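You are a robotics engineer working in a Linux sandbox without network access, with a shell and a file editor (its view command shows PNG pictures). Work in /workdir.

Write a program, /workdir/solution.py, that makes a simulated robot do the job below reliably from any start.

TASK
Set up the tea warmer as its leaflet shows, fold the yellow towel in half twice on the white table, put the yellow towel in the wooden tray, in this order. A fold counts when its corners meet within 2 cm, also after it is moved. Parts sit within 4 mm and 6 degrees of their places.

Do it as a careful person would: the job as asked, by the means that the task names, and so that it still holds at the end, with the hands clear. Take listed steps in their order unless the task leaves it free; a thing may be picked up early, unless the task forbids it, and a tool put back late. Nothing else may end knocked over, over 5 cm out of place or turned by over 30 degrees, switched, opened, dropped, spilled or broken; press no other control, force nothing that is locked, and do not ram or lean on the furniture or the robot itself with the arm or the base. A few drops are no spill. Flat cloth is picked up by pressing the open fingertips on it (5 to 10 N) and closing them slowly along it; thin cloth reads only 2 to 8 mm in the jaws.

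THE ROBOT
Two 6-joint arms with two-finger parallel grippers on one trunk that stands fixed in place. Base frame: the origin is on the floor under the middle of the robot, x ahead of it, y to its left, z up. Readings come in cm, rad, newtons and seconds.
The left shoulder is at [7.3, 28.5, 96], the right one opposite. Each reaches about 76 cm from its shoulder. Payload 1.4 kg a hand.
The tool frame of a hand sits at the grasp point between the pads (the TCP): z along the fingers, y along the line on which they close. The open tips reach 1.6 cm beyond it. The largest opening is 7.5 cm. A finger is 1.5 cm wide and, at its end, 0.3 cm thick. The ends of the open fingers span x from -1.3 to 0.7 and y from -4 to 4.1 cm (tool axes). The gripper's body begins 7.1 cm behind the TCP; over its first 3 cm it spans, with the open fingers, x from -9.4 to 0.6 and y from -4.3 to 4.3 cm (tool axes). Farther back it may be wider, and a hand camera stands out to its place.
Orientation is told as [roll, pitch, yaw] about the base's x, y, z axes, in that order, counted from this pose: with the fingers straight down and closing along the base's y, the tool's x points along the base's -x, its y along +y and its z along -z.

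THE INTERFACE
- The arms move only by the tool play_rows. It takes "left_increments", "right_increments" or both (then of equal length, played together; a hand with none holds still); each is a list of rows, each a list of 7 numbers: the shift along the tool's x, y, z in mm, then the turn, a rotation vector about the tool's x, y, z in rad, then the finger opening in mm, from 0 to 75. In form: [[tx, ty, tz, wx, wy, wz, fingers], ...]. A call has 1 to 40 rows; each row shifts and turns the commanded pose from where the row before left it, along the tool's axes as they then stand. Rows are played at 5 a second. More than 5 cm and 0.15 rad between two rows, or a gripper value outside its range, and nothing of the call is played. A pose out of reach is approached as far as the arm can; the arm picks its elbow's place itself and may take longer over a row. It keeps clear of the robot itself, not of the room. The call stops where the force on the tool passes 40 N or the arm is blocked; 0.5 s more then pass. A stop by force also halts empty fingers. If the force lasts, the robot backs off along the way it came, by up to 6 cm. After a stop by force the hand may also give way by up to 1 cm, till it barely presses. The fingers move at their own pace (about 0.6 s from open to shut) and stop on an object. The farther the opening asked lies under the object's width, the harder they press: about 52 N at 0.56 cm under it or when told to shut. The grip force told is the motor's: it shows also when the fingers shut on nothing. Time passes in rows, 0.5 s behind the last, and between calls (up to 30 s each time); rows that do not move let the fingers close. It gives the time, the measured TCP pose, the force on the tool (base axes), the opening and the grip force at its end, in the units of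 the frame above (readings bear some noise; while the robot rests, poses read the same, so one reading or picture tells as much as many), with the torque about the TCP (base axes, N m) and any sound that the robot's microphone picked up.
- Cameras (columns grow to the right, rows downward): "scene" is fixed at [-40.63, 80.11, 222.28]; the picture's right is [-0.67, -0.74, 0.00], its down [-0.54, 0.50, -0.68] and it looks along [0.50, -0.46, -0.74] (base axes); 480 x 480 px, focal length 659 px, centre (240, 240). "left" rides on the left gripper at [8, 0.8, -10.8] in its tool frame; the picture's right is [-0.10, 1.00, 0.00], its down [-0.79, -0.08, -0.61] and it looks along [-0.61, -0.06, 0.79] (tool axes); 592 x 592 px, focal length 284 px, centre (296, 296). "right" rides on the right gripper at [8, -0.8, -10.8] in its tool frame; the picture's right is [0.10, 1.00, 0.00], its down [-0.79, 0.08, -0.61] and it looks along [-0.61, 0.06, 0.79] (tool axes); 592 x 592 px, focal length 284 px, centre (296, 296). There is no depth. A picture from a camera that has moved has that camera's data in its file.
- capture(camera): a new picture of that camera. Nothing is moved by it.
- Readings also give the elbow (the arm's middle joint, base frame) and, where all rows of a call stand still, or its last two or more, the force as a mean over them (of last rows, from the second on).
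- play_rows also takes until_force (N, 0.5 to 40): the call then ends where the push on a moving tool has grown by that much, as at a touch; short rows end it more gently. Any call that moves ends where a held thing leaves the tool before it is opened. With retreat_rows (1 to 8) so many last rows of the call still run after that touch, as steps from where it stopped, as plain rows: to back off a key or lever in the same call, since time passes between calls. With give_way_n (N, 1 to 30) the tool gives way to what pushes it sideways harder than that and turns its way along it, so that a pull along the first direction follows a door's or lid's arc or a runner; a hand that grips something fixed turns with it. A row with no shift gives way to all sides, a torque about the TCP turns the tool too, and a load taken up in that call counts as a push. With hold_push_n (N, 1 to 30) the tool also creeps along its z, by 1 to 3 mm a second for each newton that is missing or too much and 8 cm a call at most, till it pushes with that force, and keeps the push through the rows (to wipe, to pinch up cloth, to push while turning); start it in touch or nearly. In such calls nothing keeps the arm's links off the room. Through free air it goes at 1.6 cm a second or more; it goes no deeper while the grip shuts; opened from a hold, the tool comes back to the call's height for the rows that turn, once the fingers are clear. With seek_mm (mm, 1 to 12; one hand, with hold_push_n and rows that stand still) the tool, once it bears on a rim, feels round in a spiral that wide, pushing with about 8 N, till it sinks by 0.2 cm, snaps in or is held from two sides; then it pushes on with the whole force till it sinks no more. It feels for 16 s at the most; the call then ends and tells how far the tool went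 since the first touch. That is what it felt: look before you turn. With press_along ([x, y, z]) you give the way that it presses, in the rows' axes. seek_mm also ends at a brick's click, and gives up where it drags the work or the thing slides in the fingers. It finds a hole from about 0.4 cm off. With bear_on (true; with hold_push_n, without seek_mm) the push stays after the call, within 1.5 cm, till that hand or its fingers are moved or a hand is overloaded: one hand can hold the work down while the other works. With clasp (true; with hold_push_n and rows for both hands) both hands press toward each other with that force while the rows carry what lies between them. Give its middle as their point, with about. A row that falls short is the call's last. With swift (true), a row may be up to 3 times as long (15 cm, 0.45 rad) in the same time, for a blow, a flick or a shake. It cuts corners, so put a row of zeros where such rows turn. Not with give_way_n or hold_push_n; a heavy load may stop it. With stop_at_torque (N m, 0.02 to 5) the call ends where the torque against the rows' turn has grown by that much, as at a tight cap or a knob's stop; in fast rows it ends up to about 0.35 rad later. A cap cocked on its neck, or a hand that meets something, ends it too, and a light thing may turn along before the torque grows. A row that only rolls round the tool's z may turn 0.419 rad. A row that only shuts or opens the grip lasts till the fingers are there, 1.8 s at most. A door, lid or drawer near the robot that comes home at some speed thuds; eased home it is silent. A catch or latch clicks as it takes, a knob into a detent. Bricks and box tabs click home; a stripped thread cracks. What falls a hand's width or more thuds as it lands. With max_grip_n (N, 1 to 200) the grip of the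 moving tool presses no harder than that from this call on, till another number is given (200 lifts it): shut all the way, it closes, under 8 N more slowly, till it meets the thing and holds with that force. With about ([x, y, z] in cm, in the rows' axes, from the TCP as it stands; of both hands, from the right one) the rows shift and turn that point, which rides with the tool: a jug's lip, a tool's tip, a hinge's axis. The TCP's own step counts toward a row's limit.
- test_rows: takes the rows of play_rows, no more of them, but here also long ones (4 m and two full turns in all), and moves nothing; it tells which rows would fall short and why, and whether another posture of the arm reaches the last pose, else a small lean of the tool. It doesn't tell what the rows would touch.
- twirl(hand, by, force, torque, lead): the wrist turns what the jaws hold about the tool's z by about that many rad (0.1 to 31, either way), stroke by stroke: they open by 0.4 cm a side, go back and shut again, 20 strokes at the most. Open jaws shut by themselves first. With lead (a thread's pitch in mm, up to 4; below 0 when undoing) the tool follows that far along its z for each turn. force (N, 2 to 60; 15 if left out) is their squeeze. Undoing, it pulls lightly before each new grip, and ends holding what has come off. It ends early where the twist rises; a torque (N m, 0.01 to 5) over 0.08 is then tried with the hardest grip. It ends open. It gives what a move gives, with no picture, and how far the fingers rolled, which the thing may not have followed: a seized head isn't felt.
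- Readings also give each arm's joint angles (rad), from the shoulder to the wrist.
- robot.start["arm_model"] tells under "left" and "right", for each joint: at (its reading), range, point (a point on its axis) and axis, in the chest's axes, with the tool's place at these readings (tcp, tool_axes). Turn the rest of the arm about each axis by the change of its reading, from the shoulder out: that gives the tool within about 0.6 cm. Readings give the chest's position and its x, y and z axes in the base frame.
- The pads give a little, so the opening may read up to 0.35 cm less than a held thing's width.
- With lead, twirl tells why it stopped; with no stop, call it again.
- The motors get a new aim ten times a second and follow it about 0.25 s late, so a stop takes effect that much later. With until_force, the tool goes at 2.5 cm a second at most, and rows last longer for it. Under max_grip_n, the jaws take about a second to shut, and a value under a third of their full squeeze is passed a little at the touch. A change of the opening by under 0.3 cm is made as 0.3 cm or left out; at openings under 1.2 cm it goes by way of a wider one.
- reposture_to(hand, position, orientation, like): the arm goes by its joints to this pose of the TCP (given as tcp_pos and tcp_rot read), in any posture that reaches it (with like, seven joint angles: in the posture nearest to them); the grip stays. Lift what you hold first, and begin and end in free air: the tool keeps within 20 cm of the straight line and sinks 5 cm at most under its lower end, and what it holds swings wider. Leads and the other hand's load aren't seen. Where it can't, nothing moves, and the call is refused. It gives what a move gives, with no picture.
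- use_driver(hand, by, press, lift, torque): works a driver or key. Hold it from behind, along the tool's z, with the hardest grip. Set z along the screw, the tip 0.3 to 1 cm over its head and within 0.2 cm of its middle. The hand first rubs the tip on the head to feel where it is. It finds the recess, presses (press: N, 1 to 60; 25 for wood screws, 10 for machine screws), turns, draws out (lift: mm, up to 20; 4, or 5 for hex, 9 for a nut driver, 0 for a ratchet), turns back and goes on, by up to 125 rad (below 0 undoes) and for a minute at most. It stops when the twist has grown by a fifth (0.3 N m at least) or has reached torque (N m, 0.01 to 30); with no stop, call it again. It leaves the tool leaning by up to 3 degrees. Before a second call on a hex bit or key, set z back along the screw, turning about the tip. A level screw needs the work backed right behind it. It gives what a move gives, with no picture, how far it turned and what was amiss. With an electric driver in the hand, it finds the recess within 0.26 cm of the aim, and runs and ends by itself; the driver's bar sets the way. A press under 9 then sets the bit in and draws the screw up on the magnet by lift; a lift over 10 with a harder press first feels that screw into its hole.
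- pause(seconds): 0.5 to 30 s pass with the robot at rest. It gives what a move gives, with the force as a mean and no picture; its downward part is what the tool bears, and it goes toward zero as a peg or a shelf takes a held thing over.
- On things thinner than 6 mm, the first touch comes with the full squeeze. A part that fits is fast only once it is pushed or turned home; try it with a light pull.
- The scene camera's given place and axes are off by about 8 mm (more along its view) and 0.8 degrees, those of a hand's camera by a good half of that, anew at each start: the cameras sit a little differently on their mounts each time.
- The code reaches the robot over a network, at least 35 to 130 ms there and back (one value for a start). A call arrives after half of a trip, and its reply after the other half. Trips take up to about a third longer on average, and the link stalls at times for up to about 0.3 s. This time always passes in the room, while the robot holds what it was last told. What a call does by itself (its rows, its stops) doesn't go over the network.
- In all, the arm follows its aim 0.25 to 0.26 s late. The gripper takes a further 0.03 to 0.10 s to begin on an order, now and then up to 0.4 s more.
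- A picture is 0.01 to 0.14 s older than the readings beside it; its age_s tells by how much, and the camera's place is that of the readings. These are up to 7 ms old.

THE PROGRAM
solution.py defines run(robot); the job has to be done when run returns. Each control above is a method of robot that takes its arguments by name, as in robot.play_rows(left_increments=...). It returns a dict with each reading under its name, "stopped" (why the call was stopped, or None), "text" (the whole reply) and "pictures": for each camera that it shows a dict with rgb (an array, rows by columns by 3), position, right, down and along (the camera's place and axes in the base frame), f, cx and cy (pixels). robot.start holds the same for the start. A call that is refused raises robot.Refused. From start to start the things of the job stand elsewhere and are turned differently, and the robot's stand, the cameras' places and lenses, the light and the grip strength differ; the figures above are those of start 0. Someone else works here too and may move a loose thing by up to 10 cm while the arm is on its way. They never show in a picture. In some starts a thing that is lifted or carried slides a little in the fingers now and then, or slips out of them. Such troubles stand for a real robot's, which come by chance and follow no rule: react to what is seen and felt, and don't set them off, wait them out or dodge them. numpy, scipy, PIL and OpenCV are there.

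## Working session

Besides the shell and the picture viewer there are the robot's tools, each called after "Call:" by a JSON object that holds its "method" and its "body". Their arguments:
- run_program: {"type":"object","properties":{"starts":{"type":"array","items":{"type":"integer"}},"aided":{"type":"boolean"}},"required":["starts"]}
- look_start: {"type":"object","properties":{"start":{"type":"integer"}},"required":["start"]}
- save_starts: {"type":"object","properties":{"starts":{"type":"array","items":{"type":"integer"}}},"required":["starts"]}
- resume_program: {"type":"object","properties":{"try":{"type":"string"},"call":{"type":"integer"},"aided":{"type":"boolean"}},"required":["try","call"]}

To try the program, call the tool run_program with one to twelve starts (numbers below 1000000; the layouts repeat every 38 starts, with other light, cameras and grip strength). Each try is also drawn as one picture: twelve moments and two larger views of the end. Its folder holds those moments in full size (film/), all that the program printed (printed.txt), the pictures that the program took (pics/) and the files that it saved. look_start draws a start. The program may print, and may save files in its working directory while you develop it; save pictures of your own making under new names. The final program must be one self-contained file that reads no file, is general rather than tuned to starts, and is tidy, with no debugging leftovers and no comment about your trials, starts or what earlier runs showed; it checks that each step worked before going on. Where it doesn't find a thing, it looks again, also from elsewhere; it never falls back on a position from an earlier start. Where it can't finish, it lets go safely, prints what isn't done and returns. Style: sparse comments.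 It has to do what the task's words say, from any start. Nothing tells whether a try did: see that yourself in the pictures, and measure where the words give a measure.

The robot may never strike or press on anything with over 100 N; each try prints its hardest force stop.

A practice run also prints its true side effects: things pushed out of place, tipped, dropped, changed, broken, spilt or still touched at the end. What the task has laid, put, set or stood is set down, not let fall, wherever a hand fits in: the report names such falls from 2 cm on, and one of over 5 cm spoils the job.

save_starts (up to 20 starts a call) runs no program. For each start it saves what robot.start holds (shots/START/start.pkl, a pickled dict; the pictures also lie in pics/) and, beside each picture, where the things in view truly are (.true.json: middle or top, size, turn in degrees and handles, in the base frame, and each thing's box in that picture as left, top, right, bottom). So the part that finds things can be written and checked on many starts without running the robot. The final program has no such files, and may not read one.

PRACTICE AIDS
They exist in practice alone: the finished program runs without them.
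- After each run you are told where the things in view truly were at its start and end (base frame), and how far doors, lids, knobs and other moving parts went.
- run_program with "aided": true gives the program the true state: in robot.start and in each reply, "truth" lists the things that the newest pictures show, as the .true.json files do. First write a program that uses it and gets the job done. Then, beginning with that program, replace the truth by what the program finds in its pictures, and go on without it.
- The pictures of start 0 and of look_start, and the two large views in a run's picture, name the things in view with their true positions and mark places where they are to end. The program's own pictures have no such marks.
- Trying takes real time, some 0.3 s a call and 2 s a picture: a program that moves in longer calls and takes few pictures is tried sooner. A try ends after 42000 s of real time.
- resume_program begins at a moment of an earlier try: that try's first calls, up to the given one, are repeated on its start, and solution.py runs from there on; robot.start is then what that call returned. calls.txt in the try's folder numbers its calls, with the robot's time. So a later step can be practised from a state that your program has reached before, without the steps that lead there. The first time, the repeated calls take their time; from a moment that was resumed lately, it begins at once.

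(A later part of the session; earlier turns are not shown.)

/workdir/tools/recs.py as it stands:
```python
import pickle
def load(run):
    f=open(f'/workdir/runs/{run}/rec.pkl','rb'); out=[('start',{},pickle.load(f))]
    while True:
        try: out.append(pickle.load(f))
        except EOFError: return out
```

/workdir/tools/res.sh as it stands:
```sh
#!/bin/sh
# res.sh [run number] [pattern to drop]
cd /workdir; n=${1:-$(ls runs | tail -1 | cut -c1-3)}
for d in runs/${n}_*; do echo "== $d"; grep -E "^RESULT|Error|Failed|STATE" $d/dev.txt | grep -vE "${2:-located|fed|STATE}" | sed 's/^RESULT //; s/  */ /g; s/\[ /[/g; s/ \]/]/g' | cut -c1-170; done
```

Call:
{"method": "resume_program", "body": {"try": "058_start2", "call": 113, "aided": true}}

```text
start 2: the program ran to its end; ended at 249 s after 34 calls; force stops 0; side effects: none; picture: runs/065_start2/film.png
truly, at the start (base frame, cm): green tea warmer middle [54.0, -24.5, 76.5], turned -45.0 degrees; tealight middle [42.3, -26.7, 74.8], turned -85.0 degrees; cross grate middle [37.0, -39.5, 74.6], turned -41.0 degrees; green teapot middle [51.7, -51.4, 78.4], turned -172.0 degrees; ginger piece middle [34.2, -28.8, 74.8], turned -87.0 degrees; steel infuser middle [51.6, -36.6, 77.0], turned -94.0 degrees; blooming tea ball middle [39.9, -19.5, 76.0], turned -99.0 degrees; green teapot lid middle [35.8, -56.7, 75.9], turned -76.0 degrees; yellow towel middle [51.5, 2.9, 74.1], its own corners [[35.4, 21.2, 74.2], [36.6, -15.0, 74.3], [66.7, -14.9, 74.1], [65.5, 21.4, 74.1]], 100% lying open; white table top [56.5, -8.0, 74.0], turned -90.0 degrees; towel tray top [52.9, 33.0, 74.5], turned -1.0 degrees; little dish middle [39.9, -19.5, 74.6], turned -99.0 degrees; gingerbread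 roof middle [31.5, -80.5, 75.2], turned 0.0 degrees; lower tree half middle [45.5, -76.1, 78.7], turned -90.0 degrees; gingerbread fence middle [40.5, -80.5, 76.9], turned -90.0 degrees; wooden tray middle [52.9, 33.0, 75.2], turned -1.0 degrees
truly, at the end (base frame, cm): green tea warmer middle [54.0, -24.5, 76.5], turned -45.0 degrees; tealight middle [42.3, -26.7, 74.8], turned -85.0 degrees; cross grate middle [37.0, -39.5, 74.6], turned -41.0 degrees; green teapot middle [51.7, -51.4, 78.4], turned -172.0 degrees; ginger piece middle [34.2, -28.8, 74.8], turned -87.0 degrees; steel infuser middle [51.6, -36.6, 77.0], turned -94.0 degrees; blooming tea ball middle [39.9, -19.5, 76.0], turned -99.0 degrees; green teapot lid middle [35.8, -56.7, 75.9], turned -76.0 degrees; yellow towel middle [50.5, 33.4, 75.0], its own corners [[58.5, 26.1, 75.3], [57.8, 24.4, 74.6], [57.8, 23.8, 74.7], [57.6, 26.1, 75.0]], 28% lying open; white table top [56.5, -8.0, 74.0], turned -90.0 degrees; towel tray top [52.9, 33.0, 74.5], turned -1.0 degrees; wooden tray middle [52.9, 33.0, 75.2], turned -1.0 degrees; little dish middle [39.9, -19.5, 74.6], turned -99.0 degrees
```

```bash
cd /workdir && tools/res.sh; python tools/pm.py 5 360 150,60,480,380 065_start2:120-136
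```

```text
== runs/065_start2
back [0.1 1.4 -0.] -0.9214616013179855
taken 0.22 [-0.2 0.6 0.6] [5.6 -16.2 -1.3]
taken # 134 0-3 [0.5 0. 0.3] 1-2 [0. 0.9 -0.1] 0-1 [0.2 0.2 0.7] 3-2 [-0.3 1.1 0.3] max 1.3 top 77.5 open 0.27
pulled # 136 0-3 [0.5 0. 0.3] 1-2 [0. 0.9 -0.1] 0-1 [0.1 0.9 0.7] 3-2 [-0.4 1.8 0.3] max 1.9 top 77.6 open 0.27
on rim # 138 0-3 [0.5 0. 0.2] 1-2 [0.1 0.9 -0.1] 0-1 [0.2 1.2 0.6] 3-2 [-0.2 2.1 0.3] max 2.2 top 80.7 open 0.26
inside # 140 0-3 [0.9 0.1 0.3] 1-2 [0. 0.6 -0.1] 0-1 [0.7 1.7 0.7] 3-2 [-0.2 2.2 0.3] max 2.5 top 79.2 open 0.27
tail [3. 1.3 0.7 3.] [1.3 0.6 0.7 1.]
end # 147 0-3 [0.9 0. 0.3] 1-2 [0. 0.6 -0.1] 0-1 [0.7 1.7 0.7] 3-2 [-0.2 2.3 0.3] max 2.5 top 77.2 open 0.28
```

View /workdir/view/m.png

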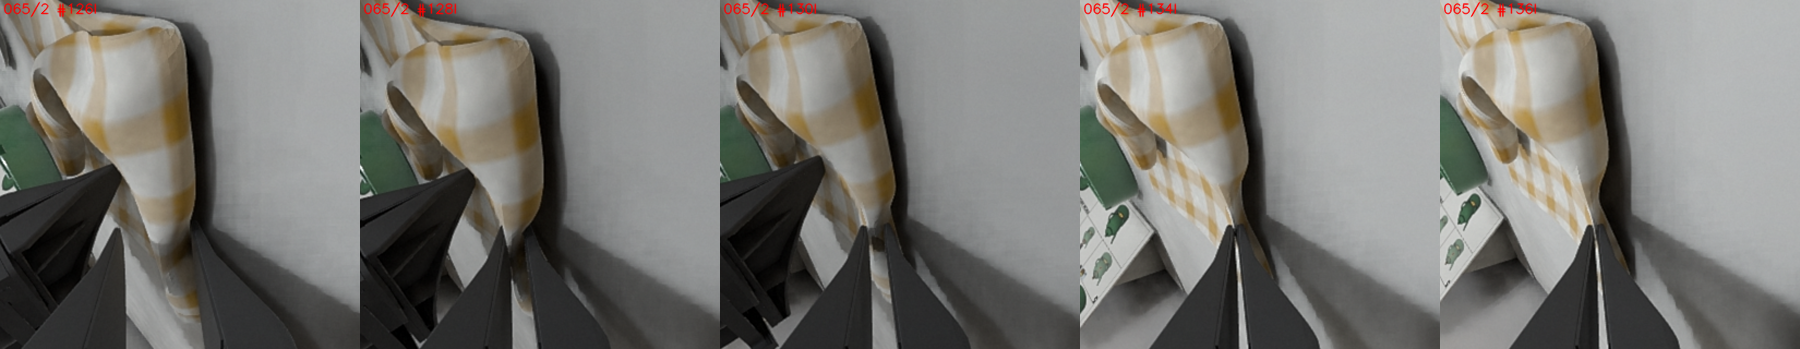

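```bash
cd /workdir; ls; wc -l src/*.py; cat src/g_towel.py
```

```text
__pycache__
dev
pics
runs
shots
solution.py
src
start0
tools
view
  228 src/a_core.py
  180 src/b_shapes.py
  409 src/c_vision.py
  142 src/d_motion.py
  318 src/e_tea.py
   99 src/f_cloth.py
  456 src/g_towel.py
 1832 total


# ---------------------------------------------------------------- the towel

TOWEL_SEARCH_POSES = [(42, 28, 101, 0, 20), (44, 16, 98, -25, 25), (38, 2, 98, -30, 15), (38, 34, 96, 25, 15),
                      (48, 40, 98, 10, 30), (30, 20, 100, 0, 0)]
PRESS = 9
WIDE, NARROW = 4.8, 2.4  # the stroke of the jaws that pushes up a ridge


def tip_pose(tip, *angles):
    return aim(tip - aim(0, *angles)[:3, :3] @ FINGERTIP, *angles)


def sidelong(tip, yaw, lean, roll, opening=0.0):
    """Pose of a hand that is rolled toward its left, by the tip of the lower finger."""
    R = Rot.from_euler('yxz', [-lean, -roll, yaw], degrees=True).as_matrix() @ DOWNWARD
    return pose(tip - R @ (FINGERTIP + [0, opening and opening / 2 + 0.15, 0]), R)


def tip_of(arm):
    return apply(arm.pose, FINGERTIP)


def on_table(p, height=0.0):
    return np.r_[p[:2], TABLE + height]


def bearing_of(v):
    return np.degrees(np.arctan2(v[1], v[0]))


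def leftward(v):
    return v[::-1] * [-1, 1]


def ordered(corners):
    return corners[[np.argmax(corners @ way) for way in ((-1, 1), (-1, -1), (1, -1), (1, 1))]]


class Sheet:
    """The towel as it was surveyed, and where it lies now."""

    def __init__(self, plan, corners, height):
        self.plan, self.height = plan, height
        self.origin = self.middle = corners.mean(0)
        self.outline, self.angle = corners - self.origin, 0.0

    def place(self, offsets):
        return self.middle + turned(offsets, self.angle)

    def follow(self, plan):
        patch = grid(*np.ptp(self.outline, axis=0)[:, None] * [-0.5, 0.5] + [-4, 4], 0.7)
        middle, angle, likeness = self.plan.match(plan, self.origin, patch, self.middle, self.angle, BY_OUTLINE)
        log('RESULT located', middle.round(1), round(angle, 1), round(likeness, 2))
        if likeness > 0.75:
            self.middle, self.angle = middle, angle
        return likeness > 0.75

    def spot(self, plan, offset, guess, bearing):
        """Where the check pattern shows that point of the sheet to be."""
        patch = turned(grid((-3, 7), (-9, 9), 0.4), bearing)
        point, angle, likeness = self.plan.match(plan, self.origin + offset, patch, guess, self.angle, BY_PATTERN)
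        log('   match', point - guess, round(angle - self.angle, 1), round(likeness, 2))
        return point


class Towel:
    def __init__(self, worker):
        self.worker, self.world, self.tray = worker, worker.world, worker.things['tray']
        self.left, self.right = worker.arms
        self.corners = self.sheet = None
        self.brink = MAP_ORIGIN[0]  # nearer than this, cloth may hang over the table's edge
        self.roll = {arm: 0.0 for arm in worker.arms}

    # -- seeing

    def plan(self, arm, view, height):
        hiding = [thing for thing in self.world.known() if thing.colour != 'white']
        plan = Plan(view, self.world.rendering(view, arm, hiding)[1] == 0, TABLE + height, self.brink)
        debug_plan(self, plan)
        return plan

    def see(self, arm, height=0.15):
        view = self.worker.look(arm)
        if arm is self.left and (self.tray.pose is None or self.tray in view.lost and view.sizes[self.tray] > 60):
            self.world.find(view, arm, self.tray, (25, 0), (78, 68))
        return self.plan(arm, view, height)

    def find(self):
        arm, largest_area = self.left, 0
        for distance, yaw in ((42, -45), (34, -20)):
            self.worker.travel(arm, self.worker.viewpoint(arm, self.worker.things['warmer'].pose[:3, 3] + 7 * UP, distance, yaw))
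            self.worker.look(arm)
        for count, (x, y, z, yaw, lean) in enumerate(TOWEL_SEARCH_POSES):
            if count >= 4 and self.tray.pose is not None and self.corners is not None:
                return
            self.worker.travel(arm, aim((x, y, z), yaw, lean))
            plan = self.see(arm)
            arm.opening = 0.0
            if plan.cloth.sum() > max(largest_area, 3000):
                self.corners, largest_area = plan.box(), plan.cloth.sum()
        if self.tray.pose is None or self.corners is None:
            raise Failed('cannot find the ' + ('tray' if self.tray.pose is None else 'towel'))

    def survey(self, height=0.15, tries=3):
        """Measures the towel's outline from above."""
        arm = self.left
        arm.opening = 0.0
        for yaw in (0, -20, 20)[:tries]:
            self.worker.travel(arm, self.worker.overview(arm, np.insert(self.corners, 2, TABLE, axis=1), yaw))
            plan = self.see(arm, height)
            if plan.cloth.sum() < 3000:
                self.find()
                continue
            self.corners = plan.box()
            corners = [plan.corner(self.corners, i) for i in range(4)]
            if all(corner is not None for corner in corners):
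                self.corners = np.array(corners)
                debug_corners(self, 'survey')
                return plan
        debug_corners(self, 'rough')
        return plan

    def locate(self):
        arm, sheet = self.left, self.sheet
        arm.opening = 0.0
        for distance, yaw in ((32, -45), (38, -20), (38, -70)):
            self.worker.travel(arm, self.worker.viewpoint(arm, on_table(sheet.middle + [2, 0]), distance, yaw))
            if sheet.follow(self.see(arm, sheet.height)):
                return
        raise Failed('lost sight of the towel')

    # -- handling

    def lean_for(self, arm, point, yaw, least=0):
        """The least lean with which the fingertips get there."""
        leans = np.arange(least, 41, 4)
        room = arm.room([tip_pose(on_table(point, 1), yaw, lean) for lean in leans])
        return leans[np.argmax(np.r_[room[:-1], 1] > 0.08)]

    def hand_at(self, arm, point, height, yaw, least=0):
        return arm.within_reach([tip_pose(on_table(point, height), yaw, self.lean_for(arm, point, yaw, least))], FINGERTIP)[0]

    def press(self, arm, at, force=PRESS):
        worker, options = self.worker, dict(hold_push_n=force, press_along=(-at[2, :3]).tolist())
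        worker.move(arm, raised(at, 2.2), 2.5)
        worker.settle(arm, raised(at, 0.9), 0.15, 0.4, 3)
        worker.jaws(arm, *[arm.opening] * 10, **options)
        slopes = [arm.pose[2, 1]]
        for _ in range(2):  # the push rolls the soft wrist, and one fingertip would not bear
            slope = arm.pose[2, 1] - np.radians(self.roll[arm])
            if abs(slope) > 0.004:
                level = nudged(arm.reading @ pose(FINGERTIP), np.r_[0, 0, 0, np.cross(UP, arm.pose[:3, 1]) * slope]) @ pose(-FINGERTIP)
                worker.play({arm: rows_between(arm.reading, [level] * 2, [arm.opening] * 2, [2, 3])}, **options)
                slopes.append(arm.pose[2, 1])
        log('   press', arm.side, self.worker.robot.n, (tip_of(arm) - apply(at, FINGERTIP)).round(1), 'slope', np.degrees(slopes).round(1), arm.force[2])

    def ease(self, arms):
        """The arms are soft: this takes the push off till the fingertips are just clear."""
        clear = {arm: arm.pose[2, 3] + 0.2 for arm in arms}
        for _ in range(10):
            low = [arm for arm in arms if arm.pose[2, 3] < clear[arm]]
            if not low:
                return
            self.worker.follow({arm: [raised(arm.pose, max(0.35, arm.force[2] / 4 - 1))] for arm in low}, 1.0)

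    def slide_jaws(self, arms, opening, pace=3, drift=np.zeros(3)):
        """Sets the jaws slowly, while the hand shifts by the drift for each cm that they close."""
        for _ in range(3):
            count, rows = max(int(pace * max(abs(arm.width - opening) for arm in arms)), 1), {}
            for arm in arms:
                arm.opening, widths = opening, np.r_[np.linspace(arm.width, opening, count + 1), [opening] * 3]
                steps = np.outer(-np.diff(widths), drift @ arm.pose[:3, :3])
                rows[arm] = (10 * np.c_[steps, 0 * steps, widths[1:]]).tolist()
            if not self.worker.play(rows, max_grip_n=200):
                return

    def carry(self, paths, speed):
        stopped = self.worker.follow({arm: arm.within_reach(path, FINGERTIP) for arm, path in paths.items()}, speed)
        for arm in paths:
            debug_picture(self, arm)
        debug_hang(self, list(paths), stopped)

    def slide(self, goal, angle):
        """Slides and turns the towel on the table under the fingertips."""
        worker, arm, sheet = self.worker, self.left, self.sheet
        for _ in range(6):
            shift, swing = goal - sheet.middle, np.clip(angle - sheet.angle, -50, 50)
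            if norm(shift) < 2 and abs(swing) < 7:
                return
            point, arm.opening = sheet.middle + shift * (0.8 if abs(swing) < 10 else 0), 7.0
            yaw = arm.bearing(point) - swing / 2
            lean = max(self.lean_for(arm, point, yaw), self.lean_for(arm, point + shift, yaw + swing))
            start = self.hand_at(arm, point, sheet.height, yaw, lean)
            worker.travel(arm, raised(start, 4))
            self.press(arm, start, 4 + abs(swing) / 10)
            tip, move = arm.pose @ pose(FINGERTIP), np.r_[shift * 1.1, 0, 0, 0, np.radians(swing)]
            worker.follow({arm: arm.within_reach([nudged(tip, move * s) @ pose(-FINGERTIP) for s in (0.25, 0.5, 0.75, 1)], FINGERTIP)}, 1.0)
            debug_picture(self, arm)
            worker.lift(arm, 6)
            sheet.middle, sheet.angle = sheet.middle + shift, sheet.angle + swing * 0.8
            self.locate()

    def lay(self, grips, way, length, end, floors, trail=1.2, stretch=0.0, tilt=35):
        """Trails the hanging cloth down that way, so that the hands' middle ends at that place."""
        axis, starts = np.cross(UP, np.r_[way, 0]), {arm: T @ pose(FINGERTIP) for arm, T in grips.items()}
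        here = np.mean([T[:2, 3] for T in starts.values()], axis=0)

        def hand(arm, share, height):
            shift = end - way * trail * length * (1 - share) - here + stretch * unit(starts[arm][:2, 3] - here)
            return nudged(starts[arm], np.r_[shift, height + floors[arm] * share, axis * np.radians(tilt * share)]) @ pose(-FINGERTIP)

        self.carry({arm: [hand(arm, 0, length + 5)] for arm in grips}, 1.8)
        angles = np.radians((0, 20, 40, 55, 70, 90))
        self.carry({arm: [hand(arm, np.sin(a), 1.0 + (length - 0.5) * np.cos(a)) for a in angles] for arm in grips}, 1.0)

    def let_go(self, arms, forward, sweep=2.5, opening=3.0):
        """Opens the fingers and brushes the ridge over as they leave."""
        self.slide_jaws(arms, opening, 1)
        steps = np.c_[np.outer((sweep - 1, sweep, sweep + 1), forward), (0.3, 1.3, 5.0)]
        self.carry({arm: [shifted(arm.pose, step) for step in steps] for arm in arms}, 1.0)

    def press_on(self, arm, offset, bearing, bias):
        """Presses the open fingertips on either side of a point of the sheet."""
        sheet, arm.opening = self.sheet, WIDE
        self.worker.travel(arm, self.hand_at(arm, sheet.place(offset), 9, bearing + sheet.angle))
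        plan = self.see(arm, sheet.height)
        sheet.follow(plan)
        point = sheet.spot(plan, offset, sheet.place(offset), bearing)
        self.worker.move(arm, self.hand_at(arm, point, 3, bearing + sheet.angle))
        point = sheet.spot(self.glance(arm)[0], offset, point, bearing)
        self.press(arm, self.hand_at(arm, point + bias, sheet.height, bearing + sheet.angle))
        return point

    def glance(self, arm):
        return self.plan(arm, self.worker.picture(arm), self.sheet.height), tip_of(arm)[:2]

    def lopsided(self, arm, before, point):
        """How much more cloth has come in since an earlier glance under the finger along the tool's y than under the other."""
        plan, tip = self.glance(arm)
        amounts = []
        for outward in np.outer((1, -1), unit(arm.pose[:2, 1])):
            place = before.match(plan, point, turned(grid((3.5, 10), (-4, 4), 0.3), bearing_of(outward)), tip, 0, BY_PATTERN)[0]
            amounts.append((tip - place) @ outward)
        log('RESULT fed', arm.side, round(self.roll[arm], 1), np.array(amounts))
        return amounts[0] - amounts[1]

    def seat(self, arm, offset, bearing):
        """Presses on the sheet, till the place is right and a short stroke of the jaws shows that both fingertips bear."""
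        gain, last, bias = 1.0, 0.0, np.zeros(2)
        for _ in range(8):
            point = self.press_on(arm, offset, bearing, bias)
            plan, tip = self.glance(arm)
            miss = self.sheet.spot(plan, offset, point, bearing) - tip
            log('RESULT miss', arm.side, miss, bias)
            if abs(miss @ arm.pose[:2, 1]) > 0.45:
                bias = np.clip(bias + 0.7 * miss, -1, 1)
            else:
                self.slide_jaws([arm], WIDE - 0.9)
                slip = np.clip(self.lopsided(arm, plan, tip) / 0.9, -1, 1)
                if abs(slip) < 0.4:
                    return plan, tip
                self.slide_jaws([arm], WIDE)
                gain *= 0.6 if slip * last < 0 else 1
                self.roll[arm], last = self.roll[arm] + gain * slip, slip
            self.worker.lift(arm, 6)
        raise Failed('cannot get a hold on the towel')

    def gather(self, offsets, bearing):
        """Pushes up a ridge between two points of the sheet, and grips it at both."""
        arms = list(offsets)
        for _ in range(3):
            before = {arm: self.seat(arm, offsets[arm], bearing - 90 * arm.sign) for arm in arms}
            self.slide_jaws(arms, NARROW)
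            slips = {arm: self.lopsided(arm, *before[arm]) for arm in arms}
            if max(map(abs, slips.values())) < 0.7:
                self.ease(arms)
                self.slide_jaws(arms, 0.0)
                log('RESULT held', [arm.width for arm in arms])
                return
            self.slide_jaws(arms, WIDE)
            for arm in arms:
                self.roll[arm] += 0.3 * slips[arm]
                self.worker.lift(arm, 6)
        raise Failed('cannot gather the towel')

    def rim(self, x):
        """The point of the inner edge of the tray's right wall at that x, and the way into the tray."""
        inward = heading(wrap(yaw_of(self.tray.pose), 180) + 90)[:2]
        point = self.tray.pose[:2, 3] - 9.9 * inward
        return point - leftward(inward) * (x - point[0]) / inward[1], inward

    def first_fold(self, inset=2.0, jut=2.5):
        """Both hands gather a ridge across the middle, lift it and lay the hanging towel down toward the robot."""
        worker, arms = self.worker, self.worker.arms
        sheet = self.sheet = Sheet(self.survey(), self.corners, 0.15)
        self.brink, C = self.corners[:2, 0].min() - 4, sheet.outline
        side, half = (C[0] + C[3]) / 2, norm(C[3] + C[2] - C[1] - C[0]) / 4
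        offsets, bearing = {arm: arm.sign * (side - inset * unit(side)) for arm in arms}, bearing_of(side) - 90
        for pull in np.arange(0, 9.5, 0.5):
            goal = sheet.middle - [pull, 0]
            poses = [self.hand_at(arm, goal + offsets[arm], z, bearing - 90 * arm.sign) for arm in arms for z in (0, 5)]
            if self.world.clearance(poses, 5.0).min() > 1.3 and min(-T[2, 2] for T in poses) > 0.88:
                break
        self.slide(goal, 0)
        self.gather(offsets, bearing)
        grips, left = {arm: arm.pose for arm in arms}, unit(tip_of(self.left)[:2] - tip_of(self.right)[:2])
        forward, crease = -leftward(left), max(self.brink + 5, self.tray.pose[0, 3] - 16)
        end = self.rim(crease + half / 2)[0] + left * (jut - norm(side)) - forward * (half / 2 - 2)
        self.carry({arm: [raised(T, z) for z in (0.6 * half, half + 3)] for arm, T in grips.items()}, 1.8)
        self.lay(grips, -forward, half - 2, end, {self.left: 2.5, self.right: 0}, stretch=0.4)
        self.let_go(arms, -forward, 1.5, 2.0)
        self.corners = end + np.array([(0, 1), (0, -1), (1, -1), (1, 1)]) * [half, norm(side)] @ np.array([forward, left]) - 2 * forward
        worker.park(self.right)

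    def strip(self):
        """The once folded towel's corners, taken from the part that lies flat."""
        plan = self.survey(0.4, 1)
        point, inward = self.rim(self.corners[:, 0].mean())
        plan.cloth &= (map_points(np.moveaxis(np.indices(MAP_SHAPE), 0, -1)) - point) @ inward < -9
        C = plan.box()
        left = unit(C[0] + C[3] - C[1] - C[2])
        C[[0, 3]] += np.outer((point - C[[0, 3]]) @ inward / (left @ inward), left)
        log('   strip', C.ravel().round(1), truth_of(self)[0][:, :2].ravel())
        return C

    def tab(self, corner):
        """Looks down on the end that juts over the tray's rim: the x of its open corner, and how far it juts."""
        arm = self.left
        point, inward = self.rim(corner - 1.5)
        self.worker.travel(arm, self.hand_at(arm, point - 3.5 * inward, 7, bearing_of(inward) - 180))
        view = self.worker.look(arm, self.tray)
        (point, inward), along, across = self.rim(corner), np.arange(-12, 5, 0.1), np.arange(0, 5, 0.1)
        places = point - along[:, None, None] * leftward(inward) + across[:, None] * inward
        u = view.project(np.insert(places, 2, TABLE + 2.3, axis=-1))[0]
        r, g, b = cv2.split(cv2.remap(view.image, (u - 0.5).astype(np.float32), None, cv2.INTER_LINEAR))
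        cloth = r - g - 0.55 * ((r + g) / 2 - b) < 0.025 * (r + g + b)
        cv2.imwrite('tab.png', np.uint8(cloth) * 255)
        juts = 0.1 * cloth.sum(1)
        end = along[np.argmax(np.r_[((juts < 0.5) & (along > -5))[:-1], True])]
        jut = np.median(juts[abs(along - end + 7) < 1.2])
        log('RESULT tab', round(corner + end, 1), round(jut, 1), 'true', truth_of(self)[0][[0, 3], 0], (truth_of(self)[0][[0, 3], :2] - point) @ inward, truth_of(self)[0][[0, 3], 2] - 74)
        return corner + end, jut

    def scoop(self, x, jut, lean, opening=3.6):
        """Slips one finger under the end that lies on the tray's rim, and grips both layers. Gives the depth of the grip."""
        worker, arm = self.worker, self.left

        def hand(u, z):
            point, inward = self.rim(x)
            return sidelong(on_table(point + u * inward, z), bearing_of(inward) - 90, lean, 50, opening)

        arm.opening, stop = opening, np.clip(jut - 1.6, 0.7, 1.4)
        worker.travel(arm, hand(jut + 4, 7))
        worker.look(arm, self.tray)
        worker.move(arm, hand(jut + 1.5, 3))
        worker.settle(arm, hand(jut + 1.5, 1.0), 0.2, 0.15)
        worker.follow({arm: [hand(stop, 1.0), hand(stop, 2.3)]}, 0.5)
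        debug_picture(self, arm)
        self.slide_jaws([arm], 0.0, 2)
        log('RESULT scooped', arm.width, round(jut - stop + 1.15, 1), (truth_of(self)[0][[0, 3]] - tip_of(arm)).ravel().round(1))
        return jut - stop + 1.15

    def overhang(self, arm, forward, hold, guess):
        """How far beyond the fingertips the held flap will end, by its stripes right under the camera."""
        sheet, (plan, tip) = self.sheet, (self.see(arm, 1.3), tip_of(arm)[:2])
        C, back = sheet.outline, (tip - apply(arm.pose, arm.mount[:3, 3])[:2]) @ forward
        left = unit(C[0] + C[3])
        point, angle = C[0] + hold * unit(C[3] - C[0]) - (back + guess) * left, bearing_of(forward) - bearing_of(left)
        place, turn_, likeness = sheet.plan.match(plan, sheet.origin + point, grid((-2, 5), (-3.5, 3.5), 0.25), tip - back * forward, angle, BY_PATTERN)
        beyond = (place + turned(C[0] - point, angle) - tip) @ forward
        log('RESULT overhang', round(guess, 1), round(beyond, 2), (place - tip + back * forward).round(2), round(turn_ - angle), round(likeness, 2), 'back', round(back, 1))
        return beyond if likeness > 0.5 else guess

    def second_fold(self, hold=7.8, h=9, lag=45, roll=15, extra=0.3, land=1.5, sweep=4.5, aside=-0.8, stroke=1.6):
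        """The left hand takes the end off the rim and carries it over to the other end."""
        worker, arm, C = self.worker, self.left, self.strip()
        corner, jut = self.tab(C[3, 0] - 1)
        forward, across = unit(C[1] + C[2] - C[0] - C[3]), unit(C[1] - C[2])
        yaw, leans = bearing_of(forward) + 90, np.arange(20, 37, 4)
        room = arm.room([sidelong(on_table(C[2] + hold * across, 4), yaw, lean, roll) for lean in leans])
        lean = leans[np.argmax(np.r_[room[:-1], 1] > 0.06)]

        def hand(point, ahead, z, roll=lag):
            return sidelong(on_table(point + ahead * forward, z), yaw, lean, roll)

        flap = self.scoop(corner - hold, jut, min(lean, 32)) + extra
        start = tip_of(arm)[:2]
        self.carry({arm: [hand(start, *step) for step in ((0, 6), (2, h - 1), (6, h), (16, h - 1))]}, 1.5)
        seen = self.see(arm, 0.4).corner(C, 2, 6.0)
        log('RESULT far corner', lean, C[2] - truth_of(self)[0][2, :2], seen is not None and seen - truth_of(self)[0][2, :2])
        end = (C[2] if seen is None else seen) + (hold + aside) * across
        self.carry({arm: [hand(end, -flap - 5, 4.5), hand(end, -flap - 1.8, 2.3)]}, 1.0)
        flap = self.overhang(arm, forward, hold + aside, flap)
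        goal = end - forward * (flap + 0.2)
        self.carry({arm: [hand(goal, -0.2, 2.3)]}, 0.5)
        self.overhang(arm, forward, hold + aside, flap)
        self.carry({arm: [hand(goal, 0, 2.1, roll), hand(goal, 0, land, roll)]}, 1.0)
        tip = tip_of(arm)
        self.let_go([arm], forward, sweep)
        log('RESULT landed', (tip - on_table(goal)).round(1), (truth_of(self)[0] - tip)[:, :2].ravel().round(1))
        result(self, 'released')
        arm.opening, edge = 0.0, end - (hold + aside - 2) * across
        self.carry({arm: [hand(edge, ahead, z, roll + 15) for ahead, z in ((-1, 7), (-8, 6), (-7, stroke + 0.3), (0.5, stroke), (1.5, 6))]}, 1.2)
        C[[0, 3]] = (C[[0, 3]] + C[[1, 2]]) / 2
        self.corners = C

    def into_tray(self, roll=55, inside=2.0, opening=3.4, high=5.5, final=17.2, aside=0.0, drag=50, back=1.4, pin=9, gap_=0.9):
        """Takes the folded towel by its last crease and draws it over the rim."""
        worker, arm, C = self.worker, self.left, self.corners
        out = unit(C[0] + C[3] - C[1] - C[2])
        point = (C[0] + C[3]) / 2 - aside * leftward(out)
        arm.opening, yaw, lean = opening, bearing_of(out) - 90, 15
        worker.travel(arm, self.hand_at(arm, point - out * 5, 9, yaw - 90))
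        point = point + out * self.see(arm, 1.0).edge(point, out)

        def hand(beyond, z):
            return sidelong(on_table(point + out * beyond, z), yaw, lean, roll, opening)

        worker.travel(arm, hand(2, 5))
        self.right.opening, peg = 0.0, self.hand_at(self.right, point - pin * out, 0.6, yaw)
        worker.travel(self.right, raised(peg, 5))
        self.press(self.right, peg, 4)
        worker.move(arm, hand(1.2, 2))
        worker.settle(arm, hand(1.2, 0.3), 0.2, 0.1)
        worker.move(arm, hand(-inside, 0.3), 0.5)
        debug_picture(self, arm)
        self.slide_jaws([arm], gap_, 2, np.r_[out, 0] * (np.cos(np.radians(roll)) / 2))
        debug_picture(self, arm)
        a = tip_of(arm)
        worker.move(arm, shifted(arm.pose, np.r_[out * back, 0]), 0.3)
        debug_picture(self, arm)
        log('RESULT back', (tip_of(arm) - a).round(1), (tip_of(arm)[:2] - point) @ out)
        self.slide_jaws([arm], 0.0, 2)
        worker.lift(self.right, 6)
        worker.park(self.right)
        debug_picture(self, arm)
        log('RESULT taken', arm.width, arm.force, (truth_of(self)[0][1] - tip_of(arm)).round(1)); result(self, 'taken')
        middle = self.tray.pose[0, 3]
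        rim, inward = self.rim(np.clip(point[0], middle - 3, middle + 3))

        def over(u, z, roll=drag):
            return sidelong(on_table(rim + u * inward, z), bearing_of(inward) - 90, lean, roll)

        self.carry({arm: [shifted(arm.pose, np.r_[4 * out, 0.5])]}, 1.2)
        result(self, 'pulled')
        self.carry({arm: [over(-7, 3), over(-2, high), over(8, high)]}, 1.2)
        result(self, 'on rim')
        self.carry({arm: [over(final + 0.8, high - 0.5)]}, 1.2)
        result(self, 'inside')
        self.carry({arm: [over(final + 0.2, 3, 25), over(final, 1.6, 20)]}, 1.0)
        self.slide_jaws([arm], 1.6, 1)
        self.carry({arm: [shifted(arm.pose, np.r_[inward * u, z]) for u, z in ((0.5, 1.5), (3, 4), (4, 8))]}, 1.0)
        log('RESULT tail', ((truth_of(self)[0][:, :2] - rim) @ inward).round(1), truth_of(self)[0][:, 2] - 74)
        self.corners = self.tray.pose[:2, 3] + turned(np.array([(-9, 8), (-9, -8), (9, -8), (9, 8)]), bearing_of(inward) - 90)
```

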